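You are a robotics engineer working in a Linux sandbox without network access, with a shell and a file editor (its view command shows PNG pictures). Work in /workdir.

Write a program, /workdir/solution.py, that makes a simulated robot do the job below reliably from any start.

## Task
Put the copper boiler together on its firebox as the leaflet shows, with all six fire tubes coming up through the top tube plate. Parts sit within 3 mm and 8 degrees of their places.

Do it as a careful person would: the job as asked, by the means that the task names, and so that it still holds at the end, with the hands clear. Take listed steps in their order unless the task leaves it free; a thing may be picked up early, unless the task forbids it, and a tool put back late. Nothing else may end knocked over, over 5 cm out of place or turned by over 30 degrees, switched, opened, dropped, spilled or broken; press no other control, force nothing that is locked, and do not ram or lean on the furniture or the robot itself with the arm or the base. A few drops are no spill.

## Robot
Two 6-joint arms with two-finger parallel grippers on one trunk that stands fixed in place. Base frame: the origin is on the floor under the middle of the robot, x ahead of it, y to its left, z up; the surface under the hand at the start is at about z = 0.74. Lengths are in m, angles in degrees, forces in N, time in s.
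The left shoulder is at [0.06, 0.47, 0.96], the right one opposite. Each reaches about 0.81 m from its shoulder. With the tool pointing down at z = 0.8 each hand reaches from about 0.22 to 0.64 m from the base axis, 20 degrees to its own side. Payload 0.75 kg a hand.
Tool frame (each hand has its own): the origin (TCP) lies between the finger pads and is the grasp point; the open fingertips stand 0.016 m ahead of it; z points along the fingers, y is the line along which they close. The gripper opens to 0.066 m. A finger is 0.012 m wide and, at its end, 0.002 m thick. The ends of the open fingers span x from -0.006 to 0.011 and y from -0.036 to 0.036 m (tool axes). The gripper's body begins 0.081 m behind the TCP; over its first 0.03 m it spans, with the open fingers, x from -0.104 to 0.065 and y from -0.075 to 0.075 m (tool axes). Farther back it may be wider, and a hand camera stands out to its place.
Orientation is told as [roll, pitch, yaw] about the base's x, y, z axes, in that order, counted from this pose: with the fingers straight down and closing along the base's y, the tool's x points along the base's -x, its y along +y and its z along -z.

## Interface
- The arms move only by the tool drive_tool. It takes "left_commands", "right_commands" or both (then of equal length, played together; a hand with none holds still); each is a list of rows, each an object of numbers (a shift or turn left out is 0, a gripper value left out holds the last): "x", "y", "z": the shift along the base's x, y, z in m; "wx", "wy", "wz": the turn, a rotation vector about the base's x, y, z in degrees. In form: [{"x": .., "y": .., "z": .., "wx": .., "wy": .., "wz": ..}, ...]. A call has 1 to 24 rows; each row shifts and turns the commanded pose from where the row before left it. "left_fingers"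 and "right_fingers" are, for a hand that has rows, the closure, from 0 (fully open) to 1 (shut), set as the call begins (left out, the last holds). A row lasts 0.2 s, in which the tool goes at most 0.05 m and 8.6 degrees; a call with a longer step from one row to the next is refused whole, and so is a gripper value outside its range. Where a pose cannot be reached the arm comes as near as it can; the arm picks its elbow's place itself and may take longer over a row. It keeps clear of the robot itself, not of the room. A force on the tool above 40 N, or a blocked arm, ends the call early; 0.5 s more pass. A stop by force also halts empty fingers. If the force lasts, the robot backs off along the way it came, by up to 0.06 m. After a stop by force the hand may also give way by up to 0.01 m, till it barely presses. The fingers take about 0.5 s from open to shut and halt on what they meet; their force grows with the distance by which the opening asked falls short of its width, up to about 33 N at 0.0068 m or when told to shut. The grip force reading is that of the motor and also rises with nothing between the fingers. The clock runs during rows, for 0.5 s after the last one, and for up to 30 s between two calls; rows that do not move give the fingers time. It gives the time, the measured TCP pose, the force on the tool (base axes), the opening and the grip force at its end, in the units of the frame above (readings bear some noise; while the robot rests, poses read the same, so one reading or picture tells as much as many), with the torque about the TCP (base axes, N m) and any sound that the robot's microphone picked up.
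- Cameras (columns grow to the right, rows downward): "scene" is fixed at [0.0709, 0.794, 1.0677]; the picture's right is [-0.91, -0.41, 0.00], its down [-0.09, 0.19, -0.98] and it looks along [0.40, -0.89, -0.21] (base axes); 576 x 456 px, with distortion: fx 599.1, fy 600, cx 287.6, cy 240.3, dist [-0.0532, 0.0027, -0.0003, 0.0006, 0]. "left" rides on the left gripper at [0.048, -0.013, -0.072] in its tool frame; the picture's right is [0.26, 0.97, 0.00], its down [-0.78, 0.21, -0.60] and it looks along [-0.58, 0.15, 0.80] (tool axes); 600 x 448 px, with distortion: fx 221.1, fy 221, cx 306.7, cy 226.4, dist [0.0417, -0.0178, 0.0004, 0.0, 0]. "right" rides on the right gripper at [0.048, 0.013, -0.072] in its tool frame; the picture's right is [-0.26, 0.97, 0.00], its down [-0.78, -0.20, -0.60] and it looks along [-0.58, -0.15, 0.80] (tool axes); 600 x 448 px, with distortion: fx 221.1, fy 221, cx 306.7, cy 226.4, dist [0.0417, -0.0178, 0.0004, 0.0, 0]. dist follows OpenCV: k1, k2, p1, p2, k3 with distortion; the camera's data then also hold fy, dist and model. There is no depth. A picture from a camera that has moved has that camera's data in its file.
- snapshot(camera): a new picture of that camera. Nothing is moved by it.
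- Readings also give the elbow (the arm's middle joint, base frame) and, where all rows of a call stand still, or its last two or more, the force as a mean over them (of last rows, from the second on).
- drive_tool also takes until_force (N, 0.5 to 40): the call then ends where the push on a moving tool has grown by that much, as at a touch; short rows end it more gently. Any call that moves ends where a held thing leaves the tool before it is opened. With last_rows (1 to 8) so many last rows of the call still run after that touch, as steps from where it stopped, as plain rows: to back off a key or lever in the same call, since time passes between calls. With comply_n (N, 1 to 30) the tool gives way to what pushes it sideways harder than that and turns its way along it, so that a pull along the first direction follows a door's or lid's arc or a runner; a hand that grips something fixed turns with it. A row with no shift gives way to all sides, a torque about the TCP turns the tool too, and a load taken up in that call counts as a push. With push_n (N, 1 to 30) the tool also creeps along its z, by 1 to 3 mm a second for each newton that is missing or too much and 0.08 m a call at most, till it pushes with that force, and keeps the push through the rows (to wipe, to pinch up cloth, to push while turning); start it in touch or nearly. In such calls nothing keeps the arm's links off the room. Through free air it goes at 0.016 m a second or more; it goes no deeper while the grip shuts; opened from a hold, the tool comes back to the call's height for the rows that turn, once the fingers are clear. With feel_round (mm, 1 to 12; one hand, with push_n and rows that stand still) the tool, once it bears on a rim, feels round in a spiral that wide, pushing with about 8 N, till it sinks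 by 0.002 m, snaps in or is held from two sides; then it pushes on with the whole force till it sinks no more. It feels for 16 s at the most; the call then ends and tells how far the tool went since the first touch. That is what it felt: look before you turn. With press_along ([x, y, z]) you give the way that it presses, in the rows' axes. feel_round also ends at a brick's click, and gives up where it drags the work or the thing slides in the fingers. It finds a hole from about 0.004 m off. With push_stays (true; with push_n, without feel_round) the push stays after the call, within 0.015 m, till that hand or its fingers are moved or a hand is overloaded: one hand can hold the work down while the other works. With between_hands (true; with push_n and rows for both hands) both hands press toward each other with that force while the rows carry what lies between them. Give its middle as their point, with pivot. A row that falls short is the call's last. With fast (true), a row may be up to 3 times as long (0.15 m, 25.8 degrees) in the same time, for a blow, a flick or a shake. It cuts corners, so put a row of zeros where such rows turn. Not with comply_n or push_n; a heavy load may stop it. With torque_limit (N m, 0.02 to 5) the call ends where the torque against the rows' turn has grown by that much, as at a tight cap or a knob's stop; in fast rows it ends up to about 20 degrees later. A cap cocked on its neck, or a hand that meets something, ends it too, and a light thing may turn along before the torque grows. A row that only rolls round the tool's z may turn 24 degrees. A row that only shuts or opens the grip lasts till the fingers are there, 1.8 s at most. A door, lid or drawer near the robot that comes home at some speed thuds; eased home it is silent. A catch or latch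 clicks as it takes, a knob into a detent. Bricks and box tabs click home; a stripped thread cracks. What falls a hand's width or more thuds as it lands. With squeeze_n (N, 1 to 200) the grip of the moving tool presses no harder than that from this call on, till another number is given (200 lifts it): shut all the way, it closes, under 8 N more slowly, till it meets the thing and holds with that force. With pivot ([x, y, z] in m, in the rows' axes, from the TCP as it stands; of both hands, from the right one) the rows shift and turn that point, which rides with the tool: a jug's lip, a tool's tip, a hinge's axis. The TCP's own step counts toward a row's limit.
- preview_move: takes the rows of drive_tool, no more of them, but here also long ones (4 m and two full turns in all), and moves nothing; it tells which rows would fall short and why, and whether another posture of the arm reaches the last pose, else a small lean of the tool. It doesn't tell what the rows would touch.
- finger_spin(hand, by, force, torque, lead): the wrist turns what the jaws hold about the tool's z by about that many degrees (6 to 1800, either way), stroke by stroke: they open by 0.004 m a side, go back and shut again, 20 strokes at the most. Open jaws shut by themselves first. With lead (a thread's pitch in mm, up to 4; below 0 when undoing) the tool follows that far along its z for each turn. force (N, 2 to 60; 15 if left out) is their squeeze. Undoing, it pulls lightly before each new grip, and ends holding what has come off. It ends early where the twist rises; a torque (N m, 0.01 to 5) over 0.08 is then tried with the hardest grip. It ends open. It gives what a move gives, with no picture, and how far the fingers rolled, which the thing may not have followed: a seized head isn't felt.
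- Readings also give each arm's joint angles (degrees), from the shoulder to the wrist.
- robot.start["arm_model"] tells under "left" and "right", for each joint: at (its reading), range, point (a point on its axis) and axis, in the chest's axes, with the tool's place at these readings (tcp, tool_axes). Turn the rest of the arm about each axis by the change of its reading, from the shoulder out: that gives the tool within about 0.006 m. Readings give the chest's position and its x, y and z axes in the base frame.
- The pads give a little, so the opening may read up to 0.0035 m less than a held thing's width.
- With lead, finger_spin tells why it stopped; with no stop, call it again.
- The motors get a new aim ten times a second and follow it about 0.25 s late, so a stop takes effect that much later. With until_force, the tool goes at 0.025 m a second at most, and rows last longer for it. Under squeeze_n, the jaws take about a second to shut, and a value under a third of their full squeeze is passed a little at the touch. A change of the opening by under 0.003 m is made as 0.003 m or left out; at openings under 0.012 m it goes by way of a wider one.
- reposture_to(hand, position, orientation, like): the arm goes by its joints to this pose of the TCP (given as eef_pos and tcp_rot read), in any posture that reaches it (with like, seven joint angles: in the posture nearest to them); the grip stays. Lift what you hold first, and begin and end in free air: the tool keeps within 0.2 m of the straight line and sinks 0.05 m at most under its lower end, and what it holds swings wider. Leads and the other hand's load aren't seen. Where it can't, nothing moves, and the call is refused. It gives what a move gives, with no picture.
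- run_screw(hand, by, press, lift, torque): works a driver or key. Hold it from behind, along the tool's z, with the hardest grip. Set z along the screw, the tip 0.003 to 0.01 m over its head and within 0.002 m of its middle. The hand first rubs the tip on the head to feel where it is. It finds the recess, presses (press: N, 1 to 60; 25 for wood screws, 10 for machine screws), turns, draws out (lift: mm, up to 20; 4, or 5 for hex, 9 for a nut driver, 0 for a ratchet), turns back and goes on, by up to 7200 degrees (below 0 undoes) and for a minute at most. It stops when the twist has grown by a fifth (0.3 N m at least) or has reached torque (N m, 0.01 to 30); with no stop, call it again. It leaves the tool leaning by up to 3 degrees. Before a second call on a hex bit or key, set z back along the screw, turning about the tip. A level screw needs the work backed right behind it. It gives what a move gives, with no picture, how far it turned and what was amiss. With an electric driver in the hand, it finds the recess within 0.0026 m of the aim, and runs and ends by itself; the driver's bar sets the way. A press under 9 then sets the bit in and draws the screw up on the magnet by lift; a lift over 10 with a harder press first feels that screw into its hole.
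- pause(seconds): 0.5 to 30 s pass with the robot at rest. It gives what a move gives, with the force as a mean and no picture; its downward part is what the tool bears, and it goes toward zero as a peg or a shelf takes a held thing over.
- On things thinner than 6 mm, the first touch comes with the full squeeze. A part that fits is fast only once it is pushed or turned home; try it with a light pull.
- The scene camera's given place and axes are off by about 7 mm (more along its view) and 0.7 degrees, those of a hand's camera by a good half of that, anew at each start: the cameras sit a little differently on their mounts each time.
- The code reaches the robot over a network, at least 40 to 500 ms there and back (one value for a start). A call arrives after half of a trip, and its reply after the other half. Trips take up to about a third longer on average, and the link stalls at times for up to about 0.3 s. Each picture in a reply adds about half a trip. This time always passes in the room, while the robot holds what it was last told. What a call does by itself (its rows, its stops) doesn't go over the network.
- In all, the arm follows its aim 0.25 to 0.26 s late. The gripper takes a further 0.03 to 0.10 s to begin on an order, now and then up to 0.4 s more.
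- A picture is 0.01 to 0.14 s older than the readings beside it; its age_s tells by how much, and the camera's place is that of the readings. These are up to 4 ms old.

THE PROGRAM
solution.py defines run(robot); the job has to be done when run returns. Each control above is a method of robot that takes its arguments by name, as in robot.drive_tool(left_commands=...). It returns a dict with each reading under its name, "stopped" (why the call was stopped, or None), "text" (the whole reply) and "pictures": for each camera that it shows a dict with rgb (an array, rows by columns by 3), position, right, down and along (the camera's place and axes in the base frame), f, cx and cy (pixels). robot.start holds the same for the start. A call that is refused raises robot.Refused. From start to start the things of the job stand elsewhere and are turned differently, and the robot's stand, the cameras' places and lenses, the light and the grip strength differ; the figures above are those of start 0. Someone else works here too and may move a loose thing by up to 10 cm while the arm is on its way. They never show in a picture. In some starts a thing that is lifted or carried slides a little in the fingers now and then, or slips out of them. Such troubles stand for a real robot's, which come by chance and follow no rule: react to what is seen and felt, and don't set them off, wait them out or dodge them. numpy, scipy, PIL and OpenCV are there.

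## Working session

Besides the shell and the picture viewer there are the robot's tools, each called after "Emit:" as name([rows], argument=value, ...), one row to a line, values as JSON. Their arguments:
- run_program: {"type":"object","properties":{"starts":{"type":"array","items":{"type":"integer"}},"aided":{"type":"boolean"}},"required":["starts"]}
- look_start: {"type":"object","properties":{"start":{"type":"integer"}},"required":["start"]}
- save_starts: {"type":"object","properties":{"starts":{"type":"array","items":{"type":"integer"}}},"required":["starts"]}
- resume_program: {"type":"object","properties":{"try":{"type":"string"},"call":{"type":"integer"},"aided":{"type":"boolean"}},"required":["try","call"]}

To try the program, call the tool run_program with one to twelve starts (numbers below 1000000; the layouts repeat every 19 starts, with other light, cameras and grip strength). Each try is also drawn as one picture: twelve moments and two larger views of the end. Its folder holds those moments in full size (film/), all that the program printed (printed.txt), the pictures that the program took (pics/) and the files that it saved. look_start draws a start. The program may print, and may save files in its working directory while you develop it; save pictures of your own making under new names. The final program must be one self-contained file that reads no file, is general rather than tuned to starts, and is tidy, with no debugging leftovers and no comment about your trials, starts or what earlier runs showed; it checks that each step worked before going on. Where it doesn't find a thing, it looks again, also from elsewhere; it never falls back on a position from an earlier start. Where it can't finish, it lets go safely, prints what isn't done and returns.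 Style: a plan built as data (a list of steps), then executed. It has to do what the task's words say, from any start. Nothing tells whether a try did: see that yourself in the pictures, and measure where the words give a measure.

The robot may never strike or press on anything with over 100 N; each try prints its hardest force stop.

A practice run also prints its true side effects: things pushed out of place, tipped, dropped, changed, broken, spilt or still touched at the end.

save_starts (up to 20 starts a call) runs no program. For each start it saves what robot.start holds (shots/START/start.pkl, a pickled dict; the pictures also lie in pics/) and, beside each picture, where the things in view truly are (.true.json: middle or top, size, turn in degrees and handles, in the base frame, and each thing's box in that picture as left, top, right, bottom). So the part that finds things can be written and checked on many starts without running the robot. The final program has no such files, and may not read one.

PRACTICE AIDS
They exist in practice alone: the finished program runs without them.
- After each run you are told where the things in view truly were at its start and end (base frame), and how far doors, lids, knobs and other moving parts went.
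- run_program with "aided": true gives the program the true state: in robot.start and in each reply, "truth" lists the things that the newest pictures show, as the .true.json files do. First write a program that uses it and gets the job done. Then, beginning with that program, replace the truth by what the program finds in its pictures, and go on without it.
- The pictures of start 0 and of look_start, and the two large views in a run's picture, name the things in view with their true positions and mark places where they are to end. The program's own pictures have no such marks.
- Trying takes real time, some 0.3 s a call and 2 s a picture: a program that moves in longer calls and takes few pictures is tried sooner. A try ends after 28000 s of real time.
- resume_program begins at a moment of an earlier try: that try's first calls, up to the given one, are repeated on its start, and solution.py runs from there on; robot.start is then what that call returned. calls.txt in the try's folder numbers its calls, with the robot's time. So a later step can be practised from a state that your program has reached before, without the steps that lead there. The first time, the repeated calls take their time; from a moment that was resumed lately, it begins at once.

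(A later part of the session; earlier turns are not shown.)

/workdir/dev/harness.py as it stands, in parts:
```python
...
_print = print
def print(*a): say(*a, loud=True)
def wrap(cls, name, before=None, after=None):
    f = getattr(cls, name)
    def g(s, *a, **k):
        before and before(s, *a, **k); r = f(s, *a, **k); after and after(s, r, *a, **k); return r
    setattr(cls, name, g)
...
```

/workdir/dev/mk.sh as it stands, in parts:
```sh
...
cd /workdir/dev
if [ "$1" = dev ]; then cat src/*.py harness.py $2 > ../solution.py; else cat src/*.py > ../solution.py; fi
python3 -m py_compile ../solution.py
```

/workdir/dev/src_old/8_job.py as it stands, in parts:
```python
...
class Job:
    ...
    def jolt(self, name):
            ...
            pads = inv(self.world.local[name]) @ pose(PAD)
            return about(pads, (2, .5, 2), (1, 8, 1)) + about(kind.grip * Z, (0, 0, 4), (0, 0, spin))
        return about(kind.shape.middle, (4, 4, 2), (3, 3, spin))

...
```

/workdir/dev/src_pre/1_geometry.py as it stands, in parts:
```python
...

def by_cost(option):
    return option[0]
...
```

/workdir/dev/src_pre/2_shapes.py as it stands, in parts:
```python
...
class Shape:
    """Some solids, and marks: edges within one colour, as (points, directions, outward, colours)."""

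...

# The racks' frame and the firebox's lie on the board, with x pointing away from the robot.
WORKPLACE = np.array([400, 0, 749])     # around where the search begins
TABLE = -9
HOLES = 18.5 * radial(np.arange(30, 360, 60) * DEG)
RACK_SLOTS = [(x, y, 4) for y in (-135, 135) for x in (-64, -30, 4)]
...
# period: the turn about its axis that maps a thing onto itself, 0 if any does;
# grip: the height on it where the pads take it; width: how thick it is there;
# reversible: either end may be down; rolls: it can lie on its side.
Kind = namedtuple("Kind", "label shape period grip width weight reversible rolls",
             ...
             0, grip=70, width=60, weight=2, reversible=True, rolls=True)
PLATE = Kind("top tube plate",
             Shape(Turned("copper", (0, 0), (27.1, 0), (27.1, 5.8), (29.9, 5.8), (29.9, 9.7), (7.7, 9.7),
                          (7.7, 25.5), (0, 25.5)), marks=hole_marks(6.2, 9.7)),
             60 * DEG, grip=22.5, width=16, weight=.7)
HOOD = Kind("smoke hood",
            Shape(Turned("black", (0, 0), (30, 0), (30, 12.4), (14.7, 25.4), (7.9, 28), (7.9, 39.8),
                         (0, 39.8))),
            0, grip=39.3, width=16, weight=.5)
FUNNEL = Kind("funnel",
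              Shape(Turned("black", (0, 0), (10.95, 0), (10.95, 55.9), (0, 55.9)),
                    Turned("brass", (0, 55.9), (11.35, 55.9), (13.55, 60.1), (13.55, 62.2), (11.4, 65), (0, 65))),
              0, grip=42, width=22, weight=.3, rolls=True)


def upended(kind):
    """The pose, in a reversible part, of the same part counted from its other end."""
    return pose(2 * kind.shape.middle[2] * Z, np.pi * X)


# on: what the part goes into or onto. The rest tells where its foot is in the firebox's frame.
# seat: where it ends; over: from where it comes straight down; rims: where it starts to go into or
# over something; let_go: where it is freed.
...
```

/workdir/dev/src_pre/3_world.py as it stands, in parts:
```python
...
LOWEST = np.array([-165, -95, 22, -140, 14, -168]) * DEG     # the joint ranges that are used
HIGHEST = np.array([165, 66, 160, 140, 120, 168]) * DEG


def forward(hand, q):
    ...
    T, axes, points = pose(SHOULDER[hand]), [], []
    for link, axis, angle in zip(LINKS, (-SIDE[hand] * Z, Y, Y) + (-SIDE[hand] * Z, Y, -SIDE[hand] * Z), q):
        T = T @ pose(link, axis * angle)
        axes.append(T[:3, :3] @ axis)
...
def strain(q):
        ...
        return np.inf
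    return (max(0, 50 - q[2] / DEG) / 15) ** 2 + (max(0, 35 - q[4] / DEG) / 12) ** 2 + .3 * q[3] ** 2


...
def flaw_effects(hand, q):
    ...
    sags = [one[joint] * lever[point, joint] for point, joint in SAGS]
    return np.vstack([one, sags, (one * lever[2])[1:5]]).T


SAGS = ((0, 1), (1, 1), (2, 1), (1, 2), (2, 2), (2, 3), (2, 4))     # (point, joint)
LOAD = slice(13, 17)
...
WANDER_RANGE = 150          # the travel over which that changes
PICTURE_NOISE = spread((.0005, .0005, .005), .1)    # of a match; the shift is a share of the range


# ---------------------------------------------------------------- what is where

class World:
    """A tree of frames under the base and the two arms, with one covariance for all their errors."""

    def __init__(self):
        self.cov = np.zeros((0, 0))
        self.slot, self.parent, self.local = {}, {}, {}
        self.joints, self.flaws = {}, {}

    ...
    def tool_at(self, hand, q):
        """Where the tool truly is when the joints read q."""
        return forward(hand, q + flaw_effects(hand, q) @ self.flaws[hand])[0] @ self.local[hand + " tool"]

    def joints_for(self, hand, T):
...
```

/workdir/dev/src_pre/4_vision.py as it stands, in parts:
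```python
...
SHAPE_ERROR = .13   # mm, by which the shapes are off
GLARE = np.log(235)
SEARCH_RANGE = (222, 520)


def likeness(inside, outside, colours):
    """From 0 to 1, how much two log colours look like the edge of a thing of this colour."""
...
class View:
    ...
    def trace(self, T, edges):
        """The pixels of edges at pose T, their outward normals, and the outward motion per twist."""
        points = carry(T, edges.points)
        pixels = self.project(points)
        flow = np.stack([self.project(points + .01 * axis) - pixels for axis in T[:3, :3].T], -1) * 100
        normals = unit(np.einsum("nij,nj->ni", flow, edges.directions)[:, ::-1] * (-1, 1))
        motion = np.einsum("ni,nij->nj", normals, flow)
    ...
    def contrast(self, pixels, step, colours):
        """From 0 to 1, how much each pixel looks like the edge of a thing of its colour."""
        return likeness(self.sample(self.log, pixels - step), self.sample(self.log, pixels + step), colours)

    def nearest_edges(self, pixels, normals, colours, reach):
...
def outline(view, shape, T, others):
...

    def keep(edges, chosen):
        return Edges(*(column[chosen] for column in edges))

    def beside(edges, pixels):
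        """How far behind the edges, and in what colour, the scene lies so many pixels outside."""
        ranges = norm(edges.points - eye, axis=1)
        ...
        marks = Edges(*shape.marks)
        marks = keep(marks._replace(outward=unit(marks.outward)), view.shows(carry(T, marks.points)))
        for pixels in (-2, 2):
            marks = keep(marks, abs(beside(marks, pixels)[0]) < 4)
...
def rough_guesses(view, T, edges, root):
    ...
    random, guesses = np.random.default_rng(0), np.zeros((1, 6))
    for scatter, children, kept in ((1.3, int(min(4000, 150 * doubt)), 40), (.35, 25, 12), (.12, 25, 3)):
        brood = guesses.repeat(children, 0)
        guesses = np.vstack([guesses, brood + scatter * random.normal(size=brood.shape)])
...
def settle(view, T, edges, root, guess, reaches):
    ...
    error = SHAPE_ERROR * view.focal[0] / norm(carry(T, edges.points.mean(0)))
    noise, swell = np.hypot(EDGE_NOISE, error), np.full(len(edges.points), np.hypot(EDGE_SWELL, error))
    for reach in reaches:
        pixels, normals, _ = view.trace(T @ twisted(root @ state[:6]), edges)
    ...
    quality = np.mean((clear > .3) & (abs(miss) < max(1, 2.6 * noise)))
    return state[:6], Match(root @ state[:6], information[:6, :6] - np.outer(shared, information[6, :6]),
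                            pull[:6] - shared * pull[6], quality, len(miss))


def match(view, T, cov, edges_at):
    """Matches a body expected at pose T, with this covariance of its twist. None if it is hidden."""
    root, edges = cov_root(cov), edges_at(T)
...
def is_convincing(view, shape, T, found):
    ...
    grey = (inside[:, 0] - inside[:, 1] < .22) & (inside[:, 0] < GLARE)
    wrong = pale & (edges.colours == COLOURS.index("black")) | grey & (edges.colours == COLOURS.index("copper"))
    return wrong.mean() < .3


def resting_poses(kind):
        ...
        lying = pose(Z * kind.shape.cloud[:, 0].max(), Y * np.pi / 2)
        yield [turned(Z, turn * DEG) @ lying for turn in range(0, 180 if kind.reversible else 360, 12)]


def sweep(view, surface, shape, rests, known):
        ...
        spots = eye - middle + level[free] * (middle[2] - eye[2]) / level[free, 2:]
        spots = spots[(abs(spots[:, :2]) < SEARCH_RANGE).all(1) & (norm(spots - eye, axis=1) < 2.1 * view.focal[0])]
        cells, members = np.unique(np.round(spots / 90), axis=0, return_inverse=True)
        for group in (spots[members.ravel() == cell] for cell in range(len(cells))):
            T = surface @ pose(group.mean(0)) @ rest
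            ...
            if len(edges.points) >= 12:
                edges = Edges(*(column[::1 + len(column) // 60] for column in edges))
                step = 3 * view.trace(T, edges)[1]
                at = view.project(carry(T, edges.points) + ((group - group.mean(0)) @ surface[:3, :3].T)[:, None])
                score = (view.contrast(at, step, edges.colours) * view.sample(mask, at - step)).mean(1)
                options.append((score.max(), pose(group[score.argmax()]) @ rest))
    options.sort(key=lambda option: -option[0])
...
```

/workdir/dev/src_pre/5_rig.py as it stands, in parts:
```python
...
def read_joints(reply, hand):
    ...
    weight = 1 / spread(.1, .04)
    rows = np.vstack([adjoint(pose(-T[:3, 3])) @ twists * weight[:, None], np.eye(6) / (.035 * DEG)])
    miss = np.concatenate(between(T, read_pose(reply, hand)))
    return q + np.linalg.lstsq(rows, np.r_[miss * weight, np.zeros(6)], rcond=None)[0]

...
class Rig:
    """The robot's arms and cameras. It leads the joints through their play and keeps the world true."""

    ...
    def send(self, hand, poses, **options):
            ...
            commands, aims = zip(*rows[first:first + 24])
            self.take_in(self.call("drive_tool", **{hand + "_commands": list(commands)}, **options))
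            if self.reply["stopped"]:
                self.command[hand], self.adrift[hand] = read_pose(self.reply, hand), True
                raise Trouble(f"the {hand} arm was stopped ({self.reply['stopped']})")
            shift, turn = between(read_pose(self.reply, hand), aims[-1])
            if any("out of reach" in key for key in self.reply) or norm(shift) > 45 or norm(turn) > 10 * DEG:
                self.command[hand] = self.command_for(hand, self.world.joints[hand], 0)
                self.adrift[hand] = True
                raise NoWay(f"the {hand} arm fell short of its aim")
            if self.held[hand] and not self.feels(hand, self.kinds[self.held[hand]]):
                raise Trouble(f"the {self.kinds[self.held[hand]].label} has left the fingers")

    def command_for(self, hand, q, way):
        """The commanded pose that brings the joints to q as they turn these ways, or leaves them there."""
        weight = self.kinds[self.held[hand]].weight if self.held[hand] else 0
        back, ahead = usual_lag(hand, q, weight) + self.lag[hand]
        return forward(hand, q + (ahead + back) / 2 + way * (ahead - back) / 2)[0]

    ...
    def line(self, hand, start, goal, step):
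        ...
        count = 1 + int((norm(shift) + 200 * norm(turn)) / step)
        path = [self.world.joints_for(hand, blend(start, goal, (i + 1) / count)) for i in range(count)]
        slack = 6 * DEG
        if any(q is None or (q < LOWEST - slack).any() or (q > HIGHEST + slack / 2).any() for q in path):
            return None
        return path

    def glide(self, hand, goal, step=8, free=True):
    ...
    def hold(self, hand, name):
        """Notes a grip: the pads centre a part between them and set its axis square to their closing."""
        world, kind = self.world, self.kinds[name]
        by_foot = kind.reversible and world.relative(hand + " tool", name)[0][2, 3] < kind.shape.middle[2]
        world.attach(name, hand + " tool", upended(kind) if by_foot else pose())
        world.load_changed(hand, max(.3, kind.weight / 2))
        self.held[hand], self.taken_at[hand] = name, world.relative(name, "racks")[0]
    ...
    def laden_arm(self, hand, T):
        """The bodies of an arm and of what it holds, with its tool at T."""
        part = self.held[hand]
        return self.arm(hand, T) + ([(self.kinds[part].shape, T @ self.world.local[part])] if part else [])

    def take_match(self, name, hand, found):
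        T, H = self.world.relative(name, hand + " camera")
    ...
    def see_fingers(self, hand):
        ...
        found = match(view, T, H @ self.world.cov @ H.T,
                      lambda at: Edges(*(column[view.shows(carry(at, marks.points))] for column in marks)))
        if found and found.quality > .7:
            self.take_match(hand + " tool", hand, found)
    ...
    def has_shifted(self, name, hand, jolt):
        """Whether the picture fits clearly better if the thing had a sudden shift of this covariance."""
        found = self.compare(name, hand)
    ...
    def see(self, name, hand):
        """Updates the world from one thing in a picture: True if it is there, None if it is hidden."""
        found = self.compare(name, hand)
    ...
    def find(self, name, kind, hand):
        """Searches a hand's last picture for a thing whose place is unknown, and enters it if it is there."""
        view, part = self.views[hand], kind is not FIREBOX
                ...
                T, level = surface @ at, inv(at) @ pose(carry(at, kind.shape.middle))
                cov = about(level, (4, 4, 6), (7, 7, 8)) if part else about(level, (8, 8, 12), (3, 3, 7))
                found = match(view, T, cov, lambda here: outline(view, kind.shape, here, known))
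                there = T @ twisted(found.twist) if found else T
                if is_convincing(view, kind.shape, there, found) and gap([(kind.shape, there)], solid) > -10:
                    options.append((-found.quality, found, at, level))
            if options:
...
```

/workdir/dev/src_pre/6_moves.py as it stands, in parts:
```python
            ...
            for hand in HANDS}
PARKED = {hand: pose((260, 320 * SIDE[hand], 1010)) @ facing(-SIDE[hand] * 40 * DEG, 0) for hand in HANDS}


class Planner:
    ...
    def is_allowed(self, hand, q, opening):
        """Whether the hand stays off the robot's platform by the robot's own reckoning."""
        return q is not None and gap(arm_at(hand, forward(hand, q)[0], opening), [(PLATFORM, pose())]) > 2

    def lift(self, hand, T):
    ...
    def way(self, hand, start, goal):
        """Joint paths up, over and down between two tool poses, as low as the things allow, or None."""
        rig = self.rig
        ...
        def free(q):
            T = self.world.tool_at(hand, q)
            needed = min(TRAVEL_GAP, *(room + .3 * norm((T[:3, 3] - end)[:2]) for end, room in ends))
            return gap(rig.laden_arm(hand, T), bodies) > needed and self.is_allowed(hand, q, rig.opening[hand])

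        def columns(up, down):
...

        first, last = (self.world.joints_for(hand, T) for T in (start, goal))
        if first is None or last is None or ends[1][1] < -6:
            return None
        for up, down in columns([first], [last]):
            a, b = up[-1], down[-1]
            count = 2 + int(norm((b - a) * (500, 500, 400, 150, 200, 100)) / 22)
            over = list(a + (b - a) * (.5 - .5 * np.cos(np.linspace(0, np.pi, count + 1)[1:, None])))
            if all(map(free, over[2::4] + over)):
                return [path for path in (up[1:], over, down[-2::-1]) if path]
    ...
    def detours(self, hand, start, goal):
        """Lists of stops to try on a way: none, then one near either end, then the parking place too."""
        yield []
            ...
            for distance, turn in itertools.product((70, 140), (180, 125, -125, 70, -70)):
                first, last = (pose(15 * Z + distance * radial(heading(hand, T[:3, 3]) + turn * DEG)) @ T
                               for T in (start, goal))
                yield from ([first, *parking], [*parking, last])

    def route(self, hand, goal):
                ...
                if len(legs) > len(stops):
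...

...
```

```bash
cd /workdir/dev; cat > e6.py <<'E'
from ed import *
# ---- shapes
sub(2,'''    """Some solids, and marks: edges within one colour, as (points, directions, outward, colours)."""''',
'''    """Some solids, and marks on them: edges given as (points, directions, outward, colours)."""''')
cut(2,'''PLATE = Kind(''','''

def upended''','''PLATE = Kind("top tube plate",
             Shape(Turned("copper", (0, 0), (27.1, 0), (27.1, 5.8), (29.9, 5.8), (29.9, 9.7),
                          (7.7, 9.7), (7.7, 25.5), (0, 25.5)), marks=hole_marks(6.2, 9.7)),
             60 * DEG, grip=22.5, width=16, weight=.7)
HOOD = Kind("smoke hood",
            Shape(Turned("black", (0, 0), (30, 0), (30, 12.4), (14.7, 25.4), (7.9, 28), (7.9, 39.8),
                         (0, 39.8))),
            0, grip=39.3, width=16, weight=.5)
FUNNEL = Kind("funnel",
              Shape(Turned("black", (0, 0), (10.95, 0), (10.95, 55.9), (0, 55.9)),
                    Turned("brass", (0, 55.9), (11.35, 55.9), (13.55, 60.1), (13.55, 62.2),
                           (11.4, 65), (0, 65))),
              0, grip=42, width=22, weight=.3, rolls=True)
''')
sub(2,'''# grip: the height on it where the pads take it; width: how thick it is there;
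''','''# grip: the height on it where the pads take it; width: how thick it is there; weight: in N;
''')
sub(2,'''# on: what the part goes into or onto. The rest tells where its foot is in the firebox's frame.
''','''# ---------------------------------------------------------------- the plan, in the leaflet's order

# on: what the part goes into or onto. The rest tells where its foot is in the firebox's frame.
''')
sub(2,'''# The racks' frame and the firebox's lie on the board, with x pointing away from the robot.
WORKPLACE''','''# ---------------------------------------------------------------- the kit

# The racks' frame and the firebox's lie on the board, with x pointing away from the robot.
WORKPLACE''')
sub(2,'''TABLE = -9
''','''TABLE = -9                              # the table's top, counted from the board's
''')
# ---- world
sub(3,'''    for link, axis, angle in zip(LINKS, (-SIDE[hand] * Z, Y, Y) + (-SIDE[hand] * Z, Y, -SIDE[hand] * Z), q):
''','''    along = -SIDE[hand] * Z
    for link, axis, angle in zip(LINKS, (along, Y, Y, along, Y, along), q):
''')
sub(3,'''    return (max(0, 50 - q[2] / DEG) / 15) ** 2 + (max(0, 35 - q[4] / DEG) / 12) ** 2 + .3 * q[3] ** 2
''','''    elbow, wrist = max(0, 50 - q[2] / DEG) / 15, max(0, 35 - q[4] / DEG) / 12
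    return elbow ** 2 + wrist ** 2 + .3 * q[3] ** 2
''')
sub(3,'''    """A tree of frames under the base and the two arms, with one covariance for all their errors."""''',
'''    """A tree of frames under the base and the two arms, with one covariance for all errors."""''')
sub(3,'''        return forward(hand, q + flaw_effects(hand, q) @ self.flaws[hand])[0] @ self.local[hand + " tool"]
''','''        true = q + flaw_effects(hand, q) @ self.flaws[hand]
        return forward(hand, true)[0] @ self.local[hand + " tool"]
''')
cut(3,'''SAGS = (''','''

# ---------------------------------------------------------------- what is where''','')
sub(3,'''    return np.vstack([one, sags, (one * lever[2])[1:5]]).T


''','''    return np.vstack([one, sags, (one * lever[2])[1:5]]).T
''')
sub(3,'''HIGHEST = np.array([165, 66, 160, 140, 120, 168]) * DEG
''','''HIGHEST = np.array([165, 66, 160, 140, 120, 168]) * DEG
SAGS = ((0, 1), (1, 1), (2, 1), (1, 2), (2, 2), (2, 3), (2, 4))     # (point, joint)
''')
sub(3,'''# ---------------------------------------------------------------- what is where

''','''# ---------------------------------------------------------------- what is where

FLAW_SPREAD = np.r_[[2] * 6, [2] * len(SAGS), [0] * 4] * DEG
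LOAD = slice(13, 17)        # the flaws that come with a load
WANDER = spread(.5, .15)    # what the flaws leave unexplained of the tool's pose
WANDER_RANGE = 150          # the travel over which that changes


''')
# ---- vision
sub(4,'''GLARE = np.log(235)
SEARCH_RANGE = (222, 520)
''','''PICTURE_NOISE = spread((.0005, .0005, .005), .1)    # of a match; the shift is a share of the range
GLARE = np.log(235)
SEARCH_RANGE = (222, 520)   # how far from the middle of the board things are searched for
''')
sub(4,'''        """The pixels of edges at pose T, their outward normals, and the outward motion per twist."""''',
'''        """The pixels of edges at pose T, their outward normals and the outward motion per twist."""''')
sub(4,'''        flow = np.stack([self.project(points + .01 * axis) - pixels for axis in T[:3, :3].T], -1) * 100
''','''        flow = np.stack([(self.project(points + .01 * axis) - pixels) * 100
                         for axis in T[:3, :3].T], -1)
''')
sub(4,'''        return likeness(self.sample(self.log, pixels - step), self.sample(self.log, pixels + step), colours)
''','''        inside, outside = self.sample(self.log, pixels - step), self.sample(self.log, pixels + step)
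        return likeness(inside, outside, colours)
''')
sub(4,'''        marks = keep(marks._replace(outward=unit(marks.outward)), view.shows(carry(T, marks.points)))
''','''        marks = marks._replace(outward=unit(marks.outward))
        marks = keep(marks, view.shows(carry(T, marks.points)))
''')
sub(4,'''    def keep(edges, chosen):
        return Edges(*(column[chosen] for column in edges))

''','')
sub(4,'''def likeness(''','''def keep(edges, chosen):
    return Edges(*(column[chosen] for column in edges))


def likeness(''')
sub(4,'''    for scatter, children, kept in ((1.3, int(min(4000, 150 * doubt)), 40), (.35, 25, 12), (.12, 25, 3)):
''','''    rounds = ((1.3, int(min(4000, 150 * doubt)), 40), (.35, 25, 12), (.12, 25, 3))
    for scatter, children, kept in rounds:
''')
sub(4,'''    noise, swell = np.hypot(EDGE_NOISE, error), np.full(len(edges.points), np.hypot(EDGE_SWELL, error))
''','''    noise = np.hypot(EDGE_NOISE, error)
    swell = np.full(len(edges.points), np.hypot(EDGE_SWELL, error))
''')
sub(4,'''    return state[:6], Match(root @ state[:6], information[:6, :6] - np.outer(shared, information[6, :6]),
                            pull[:6] - shared * pull[6], quality, len(miss))
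''','''    return state[:6], Match(root @ state[:6],
                            information[:6, :6] - np.outer(shared, information[6, :6]),
                            pull[:6] - shared * pull[6], quality, len(miss))
''')
sub(4,'''    """Matches a body expected at pose T, with this covariance of its twist. None if it is hidden."""''',
'''    """Matches a body expected at pose T, with this covariance of its twist. None if hidden."""''')
sub(4,'''    wrong = pale & (edges.colours == COLOURS.index("black")) | grey & (edges.colours == COLOURS.index("copper"))
    return wrong.mean() < .3
''','''    black, copper = (edges.colours == COLOURS.index(colour) for colour in ("black", "copper"))
    return np.mean(black & pale | copper & grey) < .3
''')
sub(4,'''        yield [turned(Z, turn * DEG) @ lying for turn in range(0, 180 if kind.reversible else 360, 12)]
''','''        turns = range(0, 180 if kind.reversible else 360, 12)
        yield [turned(Z, turn * DEG) @ lying for turn in turns]
''')
sub(4,'''        spots = spots[(abs(spots[:, :2]) < SEARCH_RANGE).all(1) & (norm(spots - eye, axis=1) < 2.1 * view.focal[0])]
''','''        spots = spots[(abs(spots[:, :2]) < SEARCH_RANGE).all(1)
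                      & (norm(spots - eye, axis=1) < 2.1 * view.focal[0])]
''')
sub(4,'''                edges = Edges(*(column[::1 + len(column) // 60] for column in edges))
''','''                edges = keep(edges, slice(None, None, 1 + len(edges.points) // 60))
''')
sub(4,'''                at = view.project(carry(T, edges.points) + ((group - group.mean(0)) @ surface[:3, :3].T)[:, None])
                score = (view.contrast(at, step, edges.colours) * view.sample(mask, at - step)).mean(1)
''','''                shifts = (group - group.mean(0)) @ surface[:3, :3].T
                at = view.project(carry(T, edges.points) + shifts[:, None])
                contrast = view.contrast(at, step, edges.colours)
                score = (contrast * view.sample(mask, at - step)).mean(1)
''')
# ---- rig
sub(5,'''    rows = np.vstack([adjoint(pose(-T[:3, 3])) @ twists * weight[:, None], np.eye(6) / (.035 * DEG)])
''','''    rates = adjoint(pose(-T[:3, 3])) @ twists
    rows = np.vstack([rates * weight[:, None], np.eye(6) / (.035 * DEG)])
''')
sub(5,'''    """The robot's arms and cameras. It leads the joints through their play and keeps the world true."""''',
'''    """The arms and the cameras. Leads the joints through their play and keeps the world true."""''')
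sub(5,'''            self.take_in(self.call("drive_tool", **{hand + "_commands": list(commands)}, **options))
            if self.reply["stopped"]:
                self.command[hand], self.adrift[hand] = read_pose(self.reply, hand), True
                raise Trouble(f"the {hand} arm was stopped ({self.reply['stopped']})")
            shift, turn = between(read_pose(self.reply, hand), aims[-1])
            if any("out of reach" in key for key in self.reply) or norm(shift) > 45 or norm(turn) > 10 * DEG:
                self.command[hand] = self.command_for(hand, self.world.joints[hand], 0)
                self.adrift[hand] = True
                raise NoWay(f"the {hand} arm fell short of its aim")
            if self.held[hand] and not self.feels(hand, self.kinds[self.held[hand]]):
                raise Trouble(f"the {self.kinds[self.held[hand]].label} has left the fingers")
''','''            self.take_in(self.call("drive_tool", **{hand + "_commands": list(commands)}, **options))
            self.check_move(hand, aims[-1])

    def check_move(self, hand, aim):
        """Makes sure that the last move got to its aim, with the hand's load."""
        reply, part = self.reply, self.held[hand]
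        if reply["stopped"]:
            self.command[hand], self.adrift[hand] = read_pose(reply, hand), True
            raise Trouble(f"the {hand} arm was stopped ({reply['stopped']})")
        shift, turn = between(read_pose(reply, hand), aim)
        if any("out of reach" in key for key in reply) or norm(shift) > 45 or norm(turn) > 10 * DEG:
            self.command[hand] = self.command_for(hand, self.world.joints[hand], 0)
            self.adrift[hand] = True
            raise NoWay(f"the {hand} arm fell short of its aim")
        if part and not self.feels(hand, self.kinds[part]):
            raise Trouble(f"the {self.kinds[part].label} has left the fingers")
''')
sub(5,'''        """The commanded pose that brings the joints to q as they turn these ways, or leaves them there."""''',
'''        """The command that brings the joints to q as they turn these ways, or leaves them there."""'''.replace('as they turn these ways, or leaves them there','turning these ways, or leaves them there'))
sub(5,'''        path = [self.world.joints_for(hand, blend(start, goal, (i + 1) / count)) for i in range(count)]
        slack = 6 * DEG
        if any(q is None or (q < LOWEST - slack).any() or (q > HIGHEST + slack / 2).any() for q in path):
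            return None
''','''        path = [self.world.joints_for(hand, blend(start, goal, (i + 1) / count))
                for i in range(count)]
        low, high = LOWEST - 6 * DEG, HIGHEST + 3 * DEG
        if any(q is None or (q < low).any() or (q > high).any() for q in path):
            return None
''')
sub(5,'''        """Notes a grip: the pads centre a part between them and set its axis square to their closing."""
        world, kind = self.world, self.kinds[name]
        by_foot = kind.reversible and world.relative(hand + " tool", name)[0][2, 3] < kind.shape.middle[2]
        world.attach(name, hand + " tool", upended(kind) if by_foot else pose())
''','''        """Notes a grip: the pads centre a part and set its axis square to their closing."""
        world, kind = self.world, self.kinds[name]
        by_foot = world.relative(hand + " tool", name)[0][2, 3] < kind.shape.middle[2]
        world.attach(name, hand + " tool", upended(kind) if kind.reversible and by_foot else pose())
''')
sub(5,'''        part = self.held[hand]
        return self.arm(hand, T) + ([(self.kinds[part].shape, T @ self.world.local[part])] if part else [])
''','''        part = self.held[hand]
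        load = [(self.kinds[part].shape, T @ self.world.local[part])] if part else []
        return self.arm(hand, T) + load
''')
sub(5,'''                      lambda at: Edges(*(column[view.shows(carry(at, marks.points))] for column in marks)))
''','''                      lambda at: keep(marks, view.shows(carry(at, marks.points))))
''')
sub(5,'''        """Whether the picture fits clearly better if the thing had a sudden shift of this covariance."""''',
'''        """Whether the picture fits clearly better if the thing had a shift of this covariance."""''')
sub(5,'''        """Updates the world from one thing in a picture: True if it is there, None if it is hidden."""''',
'''        """Updates the world from one thing in a picture: True if it is there, None if hidden."""''')
sub(5,'''        """Searches a hand's last picture for a thing whose place is unknown, and enters it if it is there."""''',
'''        """Searches a hand's last picture for a thing whose place is unknown, and enters it."""''')
sub(5,'''                cov = about(level, (4, 4, 6), (7, 7, 8)) if part else about(level, (8, 8, 12), (3, 3, 7))
''','''                cov = (about(level, (4, 4, 6), (7, 7, 8)) if part else
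                       about(level, (8, 8, 12), (3, 3, 7)))
''')
sub(5,'''                if is_convincing(view, kind.shape, there, found) and gap([(kind.shape, there)], solid) > -10:
''','''                if (is_convincing(view, kind.shape, there, found)
                        and gap([(kind.shape, there)], solid) > -10):
''')
# ---- moves
sub(6,'''PARKED = {hand: pose((260, 320 * SIDE[hand], 1010)) @ facing(-SIDE[hand] * 40 * DEG, 0) for hand in HANDS}
''','''PARKED = {hand: pose((260, 320 * SIDE[hand], 1010)) @ facing(-SIDE[hand] * 40 * DEG, 0)
          for hand in HANDS}
''')
sub(6,'''        return q is not None and gap(arm_at(hand, forward(hand, q)[0], opening), [(PLATFORM, pose())]) > 2
''','''        return (q is not None
                and gap(arm_at(hand, forward(hand, q)[0], opening), [(PLATFORM, pose())]) > 2)
''')
sub(6,'''        """Joint paths up, over and down between two tool poses, as low as the things allow, or None."""''',
'''        """Joint paths up, over and down between two tool poses, as low as they may be, or None."""''')
sub(6,'''            needed = min(TRAVEL_GAP, *(room + .3 * norm((T[:3, 3] - end)[:2]) for end, room in ends))
            return gap(rig.laden_arm(hand, T), bodies) > needed and self.is_allowed(hand, q, rig.opening[hand])
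''','''            near_ends = (room + .3 * norm((T[:3, 3] - end)[:2]) for end, room in ends)
            return (gap(rig.laden_arm(hand, T), bodies) > min(TRAVEL_GAP, *near_ends)
                    and self.is_allowed(hand, q, rig.opening[hand]))
''')
sub(6,'''            over = list(a + (b - a) * (.5 - .5 * np.cos(np.linspace(0, np.pi, count + 1)[1:, None])))
''','''            shares = .5 - .5 * np.cos(np.linspace(0, np.pi, count + 1)[1:])
            over = [a + share * (b - a) for share in shares]
''')
sub(6,'''        """Lists of stops to try on a way: none, then one near either end, then the parking place too."""''',
'''        """Lists of stops to try on a way: none, one near either end, the parking place too."""''')
sub(6,'''                first, last = (pose(15 * Z + distance * radial(heading(hand, T[:3, 3]) + turn * DEG)) @ T
                               for T in (start, goal))
''','''                first, last = (
                    pose(15 * Z + distance * radial(heading(hand, T[:3, 3]) + turn * DEG)) @ T
                    for T in (start, goal))
''')
cut(6,'''        start, bodies = self.rig.tool(hand), self.rig.bodies(''','''                if len(legs) > len(stops):''','''        rig = self.rig
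        start, bodies = rig.tool(hand), rig.bodies(without=[hand, rig.held[hand]])
        for stops in self.detours(hand, start, goal):
            if all(effort(hand, T) < np.inf and gap(rig.laden_arm(hand, T), bodies) > TRAVEL_GAP
                   for T in stops):
                ends = [start, *stops, goal]
                ways = (self.way(hand, *leg) for leg in zip(ends, ends[1:]))
                legs = list(itertools.takewhile(bool, ways))
''')
sub(6,'''        """Goes to a pose. The other hand makes room if it is in the way, or in that of later poses."""''',
'''        """Goes to a pose. The other hand makes room if it is in the way, now or at later poses."""''')
sub(6,'''            return (lowest < WORKPLACE[2] + HEADROOM or gap(bodies, things) < 35) and gap(bodies, other) > room
''','''            among = lowest < WORKPLACE[2] + HEADROOM or gap(bodies, things) < 35
            return among and gap(bodies, other) > room
''')
cut(6,'''        """Free (cost, tool pose)s whose camera''','''        bodies = self.rig.bodies(without=[hand]) + list(avoid)''','''        """Free (cost, tool pose)s whose camera looks at the target, nearest to the wish first."""
        mount, options = self.world.local[hand + " camera"], []
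        ray = mount[:3, :3] @ unit(np.array([0, -.39, 1]))
        for far, lean, turn in itertools.product(distance + np.arange(0, 121, 30),
                                                 np.arange(0, 61, 10) * DEG,
                                                 np.arange(-60, 61, 15) * DEG):
            T = facing(heading(hand, target) + turn, lean)
            T[:3, 3] = target - carry(T, mount[:3, 3] + far * ray)
            off = angle_between(radial(heading(hand, target) + turn), radial(azimuth))
            misfit = ((lean - tilt) / (15 * DEG)) ** 2 + (off / (20 * DEG)) ** 2
            options.append(((far - distance) / 40 + misfit + effort(hand, T, raised(T, 20)), T))
''')
sub(6,'''        view, to_camera, total = self.rig.views[hand], inv(T @ self.world.local[hand + " camera"]), 0
''','''        view, total = self.rig.views[hand], 0
        to_camera = inv(T @ self.world.local[hand + " camera"])
''')
sub(6,'''        """The first viewpoints, sorted anew by how well they show the wanted bodies among the others."""''',
'''        """The first viewpoints, sorted anew by how well they show the wanted bodies."""''')
sub(6,'''        With a margin of 1 it stays possible if the part comes to lie a little differently in the hand.
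''','''        With a margin of 1 it stays possible if the part lies a little differently in the hand.
''')
sub(6,'''        """(cost, the part's pose, the tool's pose in the part) for the ways to take hold of a part."""''',
'''        """(cost, the part's pose, the tool's pose in the part) for the ways to grip a part."""''')
sub(6,'''        for end, lean, flip, turn, shallow in itertools.product(
                ends, np.arange(20, 91, 10) * DEG, (0, np.pi), np.arange(0, 360, 15) * DEG, shallows):
''','''        leans, turns = np.arange(20, 91, 10) * DEG, np.arange(0, 360, 15) * DEG
        for end, lean, flip, turn, shallow in itertools.product(
                ends, leans, (0, np.pi), turns, shallows):
''')
sub(6,'''        if (room < -4 or gap(arm_at(hand, tool, opening), [(kind.shape, self.world.pose(name))]) < 0 or
                not all(self.is_allowed(hand, self.world.joints_for(hand, T), opening) for T in approach)):
            return np.inf
''','''        allowed = (self.is_allowed(hand, self.world.joints_for(hand, T), opening) for T in approach)
        around = gap(arm_at(hand, tool, opening), [self.rig.body(name)])
        if room < -4 or around < 0 or not all(allowed):
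            return np.inf
''')
cut(6,'''        options = [(cost + effort(hand, end @ T)''','''        if best[1] is None:''','''        options = [(cost + effort(hand, end @ T) + (aside(hand, end @ T) / (70 * DEG)) ** 2
                    + 2 * (SIDE[hand] * (end[1, 3] - middle) < 0), hand, name, end, T)
                   for name in names for cost, end, T in self.grips(name, kind) for hand in HANDS]
        best, placings = (np.inf, None), {}
        for cost, hand, name, end, T in sorted(options, key=by_cost):
            if cost >= best[0]:
                break
            tool, key = end @ T, (hand, *(T[:3, :3].ravel() if kind.period else T[2]).round(3))
            if key not in placings:
                placings[key] = self.best_placing(hand, name, step, inv(T), 1)[0]
            cost += placings[key]
            cost += max(0, effort(hand, backed(tool, BACK_OFF), raised(tool, 60)) - 3)
            cost += sum(1 + 2 * np.exp(-(norm(between(old, tool)[1]) / (30 * DEG)) ** 2)
                        for other, old in failed if other == hand)
            if cost < best[0] and can_lift(hand, tool, kind.weight):
                cost += self.crowding(hand, name, kind, tool)
                grasp = Grasp(hand, name, inv(self.world.pose(name)) @ tool)
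                best = min(best, (cost, grasp), key=by_cost)
''')
sub(6,'''        middle = self.world.pose("firebox")[1, 3]
''','''        kind, middle = step.kind, self.world.pose("firebox")[1, 3]
''')
sub(6,'''f"no hand can take the {step.kind.label}"''','''f"no hand can take the {kind.label}"''')
# ---- eyes
cut(7,'''LOOKOUTS = [''','''

class Eyes''','''LOOKOUTS = [(x, side * y) for x, y in ((-60, 280), (40, 280), (-110, 130), (40, 60), (-150, 380),
                                       (60, 420)) for side in (1, -1)]
''')
sub(7,'''            return about(pads, (2, .5, 2), (1, 8, 1)) + about(kind.grip * Z, (0, 0, 4), (0, 0, spin))
''','''            sliding = about(kind.grip * Z, (0, 0, 4), (0, 0, spin))
            return about(pads, (2, .5, 2), (1, 8, 1)) + sliding
''')
sub(7,'''        """Takes pictures. Tells for each thing: True if it is there, False if not, None if hidden."""''',
'''        """Takes pictures. Tells of each thing whether it is there, or None if it is hidden."""''')
cut(7,'''        """Points a hand's camera at a place''','''        return self.watch_from(hand, viewpoints)''','''        """Points a hand's camera at a place, or at a thing there, with the other hand parked."""
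        rig, planner = self.rig, self.planner
        planner.park(OTHER[hand])
        azimuth = heading(hand, target) + turn * DEG
        viewpoints = planner.viewpoints(hand, target, distance, tilt * DEG, azimuth)
        if name:
            others = rig.bodies(without=[hand, name])
            viewpoints = planner.sharpest(hand, viewpoints, [rig.body(name)], others)
''')
sub(7,'''        """Takes the cameras to one good view of a thing after another, and names the hand each time."""''',
'''        """Takes a camera to one good view of a thing after another, and names its hand."""''')
sub(7,'''        for name in [name for name in names if not any(self.rig.shows(name, hand) for hand in hands)]:
''','''        unsure = [name for name in names if not any(self.rig.shows(name, hand) for hand in hands)]
        for name in unsure:
''')
# ---- job
sub(8,'''        return [name for name, other in self.rig.kinds.items()
                if other.grip and name not in self.fitted.values() and (kind is None or other is kind)]
''','''        return [name for name, other in self.rig.kinds.items()
                if other.grip and name not in self.fitted.values() and kind in (None, other)]
''')
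sub(8,'''            if self.eyes.look([hand], name)[0] is False and not self.eyes.look([OTHER[hand]], name)[0]:
                raise''','''            missing = self.eyes.look([hand], name)[0] is False
            if missing and not self.eyes.look([OTHER[hand]], name)[0]:
                raise''')
sub(8,'''        low, hover, high = (self.tool_for(hand, seat, height)
                            for height in (step.let_go, step.rims[0] + HOVER, step.let_go + RETREAT))
''','''        heights = step.let_go, step.rims[0] + HOVER, step.let_go + RETREAT
        low, hover, high = (self.tool_for(hand, seat, height) for height in heights)
''')
sub(8,'''            q[used] += np.linalg.lstsq(rates[:, used] * weight[:, None], miss * weight, rcond=None)[0]
''','''            q[used] += least_squares(rates[:, used] * weight[:, None], miss * weight)
''')
sub(5,'''    return q + np.linalg.lstsq(rows, np.r_[miss * weight, np.zeros(6)], rcond=None)[0]''','''    return q + least_squares(rows, np.r_[miss * weight, np.zeros(6)])''')
sub(1,'''def by_cost(''','''def least_squares(A, b):
    return np.linalg.lstsq(A, b, rcond=None)[0]


def by_cost(''')
sub(8,'''        self.planner.go(hand, *(self.tool_for(hand, seat, height) for height in (step.over, step.let_go)))
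''','''        over, low = self.tool_for(hand, seat, step.over), self.tool_for(hand, seat, step.let_go)
        self.planner.go(hand, over, low)
''')
sub(8,'''            if all(self.enter(hand, target, rim) for rim in rims) and self.lower(hand, target, step):
                return raised(seat, step.seat[2])
            rim = min((rim for rim in step.rims if rim > self.height(hand) - HOVER), default=step.rims[0])
            rig.glide(hand, raised(rig.tool(hand), max(10, rim + 10 - self.height(hand))), 5, free=False)
''','''            entered = all(self.enter(hand, target, rim) for rim in rims)
            if entered and self.lower(hand, target, step):
                return raised(seat, step.seat[2])
            self.back_out(hand, step)
''')
sub(8,'''    def fit(self''','''    def back_out(self, hand, step):
        """Lifts a part that is stuck over the rim that it stands on or has passed last."""
        height = self.height(hand)
        rim = min((rim for rim in step.rims if rim > height - HOVER), default=step.rims[0])
        rise = 10 + max(0, rim - height)
        self.rig.glide(hand, raised(self.rig.tool(hand), rise), 5, free=False)

    def fit(self''')
cut(8,'''        """Looks whether a freed part sits''','''        else:
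            if any(verdict''','''        """Looks whether a freed part sits in its place, and from elsewhere while in doubt."""
        spin, verdicts = 2 * bool(step.kind.period), []
        leeway = about(0 * Z, (1, 1, 3), (1.5, 1.5, spin))
        for hands in itertools.chain([HANDS], ([hand] for hand in self.eyes.closeups(name))):
            self.rig.put(name, step.kind, "firebox", seat, leeway)
            verdicts += self.eyes.look(hands, name)
            T = self.world.local[name]
            off, lean = T[:3, 3] - step.seat, angle_between(T[:3, 2], Z)
            if verdicts[-1] and norm(off[:2]) < 3 and off[2] < 3 and lean < 5 * DEG:
                break
''')
sub(8,'''        """Does something, and after a trouble recovers and does it anew. Tells whether it is done."""''',
'''        """Does a thing, and after a trouble recovers and does it anew. Tells if it is done."""''')
E
python3 e6.py; awk 'length>100 {printf "%s:%d: %s\n", FILENAME, FNR, $0}' src/*.py; sed -n '/^    def do(/,$p' src/8_job.py
```

```text
    def do(self, step, tried):
        rig = self.rig
        grasp = self.planner.best_grasp(self.loose_parts(step.kind), step, tried)
        hand, name, pick = grasp.hand, grasp.name, self.world.pose(grasp.name) @ grasp.tool
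        tried.append((hand, pick))
        rig.grip(hand, wide_opening(step.kind))
        self.planner.go(hand, raised(backed(pick, BACK_OFF), 40), pick)
        self.take(grasp)
        seat = self.fit(hand, step)
        rig.release(hand, free_opening(step.kind))
        rig.glide(hand, raised(rig.tool(hand), RETREAT), 5)
        if not self.is_seated(name, step, seat):
            raise Trouble(f"the {step.kind.label} did not stay in its place")
        self.fitted[step.label] = name

    # ------------------------------------------------------------ after a trouble

    def set_down(self, hand):
        """Puts the held part on the board."""
        rig, name = self.rig, self.rig.held[hand]
        self.planner.rise(hand)
        self.eyes.look([hand], name)
        for goal in itertools.islice(self.planner.resting_places(hand), 12):
            if self.planner.travel(hand, raised(goal, 25)):
                rig.glide(hand, raised(goal, -3), 4, free=False)
                return rig.release(hand, wide_opening(rig.kinds[name]))
        raise Trouble(f"there is no room to set the {rig.kinds[name].label} down")

    def clear_hands(self):
        """Gets both hands empty and away from the things."""
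        rig = self.rig
        for hand in sorted(HANDS, key=lambda hand: bool(rig.held[hand])):
            name = rig.held[hand]
            if name and rig.feels(hand, rig.kinds[name]):
                self.set_down(hand)
            elif name:
                rig.release(hand, free_opening(rig.kinds[name]))
                del rig.kinds[name]
            elif rig.opening[hand] < FULL_OPENING - 5:
                rig.grip(hand, rig.opening[hand] + 6)
            self.planner.rise(hand)
            self.planner.park(hand)

    def persist(self, label, action, recover):
        """Does a thing, and after a trouble recovers and does it anew. Tells if it is done."""
        for attempt in range(TRIES):
            try:
                if attempt:
                    recover()
                action()
                return True
            except Trouble as trouble:
                print(f"{label}: {trouble}.")
        return False

    def regroup(self):
        self.clear_hands()
        for hand in HANDS:
            self.planner.travel(hand, OVERVIEW[hand])
        self.eyes.check_on(["firebox"] * ("firebox" in self.rig.kinds) + self.loose_parts(), HANDS)
        if "firebox" not in self.rig.kinds:
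            self.eyes.search(FIREBOX)
        self.find_parts()

    def prepare(self):
        """Finds everything from scratch and gets to know the arms."""
        self.rig.kinds.clear()
        for hand in HANDS:
            self.rig.jump(hand, OVERVIEW[hand])
        self.rig.rest()
        self.eyes.find_kit()
        self.find_parts()
        self.eyes.calibrate()
        self.find_parts()

    def run(self):
        if self.persist("looking round", self.prepare, self.clear_hands):
            for step in PLAN:
                if not self.persist(step.label, partial(self.do, step, []), self.regroup):
                    break
        self.persist("clearing the hands", self.clear_hands, self.rig.rest)
        missing = [step.label for step in PLAN if step.label not in self.fitted]
        print("Not done: " + ", ".join(missing) if missing else "The boiler is put together.")


def run(robot):
    Job(robot).run()
```

```bash
cd /workdir/dev; python3 - <<'E'
from ed import *
sub(8,'''            except Trouble as trouble:
''','''            except Exception as trouble:    # whatever it is, the hands have to end up safe
''')
sub(8,'''        self.eyes.check_on(["firebox"] * ("firebox" in self.rig.kinds) + self.loose_parts(), HANDS)
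''','''        movable = [name for name in ["firebox", *self.loose_parts()] if name in self.rig.kinds]
        self.eyes.check_on(movable, HANDS)
''')
sub(8,'''    def regroup(self):
''','''    def regroup(self):
        """Empties the hands and finds anew whatever is no longer where it was."""
''')
sub(8,'''    def do(self, step, tried):
''','''    def do(self, step, tried):
        """Carries out one step. The grasp that it uses is added to those tried."""
''')
sub(8,'''    def take(self, grasp):
''','''    def take(self, grasp):
        """Closes in on a part under the hand's own camera, grips it and lifts it a little."""
''')
sub('harness.py','''def print(*a): say(*a, loud=True)
''','''def print(*a):
    say(*a, loud=True)
    import sys
    if sys.exc_info()[0] and not isinstance(sys.exc_info()[1], Trouble): _print('BUG', traceback.format_exc()[-700:])
''')
E
OMP_NUM_THREADS=1 python3 t9.py 019_start35 019_start27 019_start29; ./mk.sh dev "x7.py x8.py"
```

```text
019_start35 | r20 w13 | r20 w12 | r20 w13 [route r 1 0.1s] [route l 1 0.1s] | l20 w13 | l20 w15 | l20 w15 | l20 w10 | r30 [route l 1 0.1s] [route r 2 0.6s] w12 | r20 w14 | l90 [route r 1 0.1s] [route l 1 0.2s] w9 cpu 25 drives 104
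019_start27 | r20 w14 | r20 w12 | r20 w13 | l50 [route r 1 0.1s] [route l 1 0.2s] w13 [route l 1 0.1s] [route r 1 0.2s] | r30 w16 [route l 1 0.1s] [route r 1 0.1s] | r30 w16 | l60 [route r 1 0.1s] [route l 2 0.6s] w10 | r30 [route l 1 0.2s] [route r 2 0.3s] w12 | r20 w14 [route l 1 0.1s] [route r 1 0.1s] | r30 w14 cpu 18 drives 108
019_start29 | r20 w12 | r20 w13 | r20 w13 [route r 1 0.1s] [route l 1 0.1s] | l20 w12 | l20 w15 | l20 w15 | l20 w9 | r30 [route l 1 0.1s] [route r 2 0.5s] w13 | r20 w14 | l30 [route r 1 0.1s] [route l 2 0.6s] w13 cpu 23 drives 110
```

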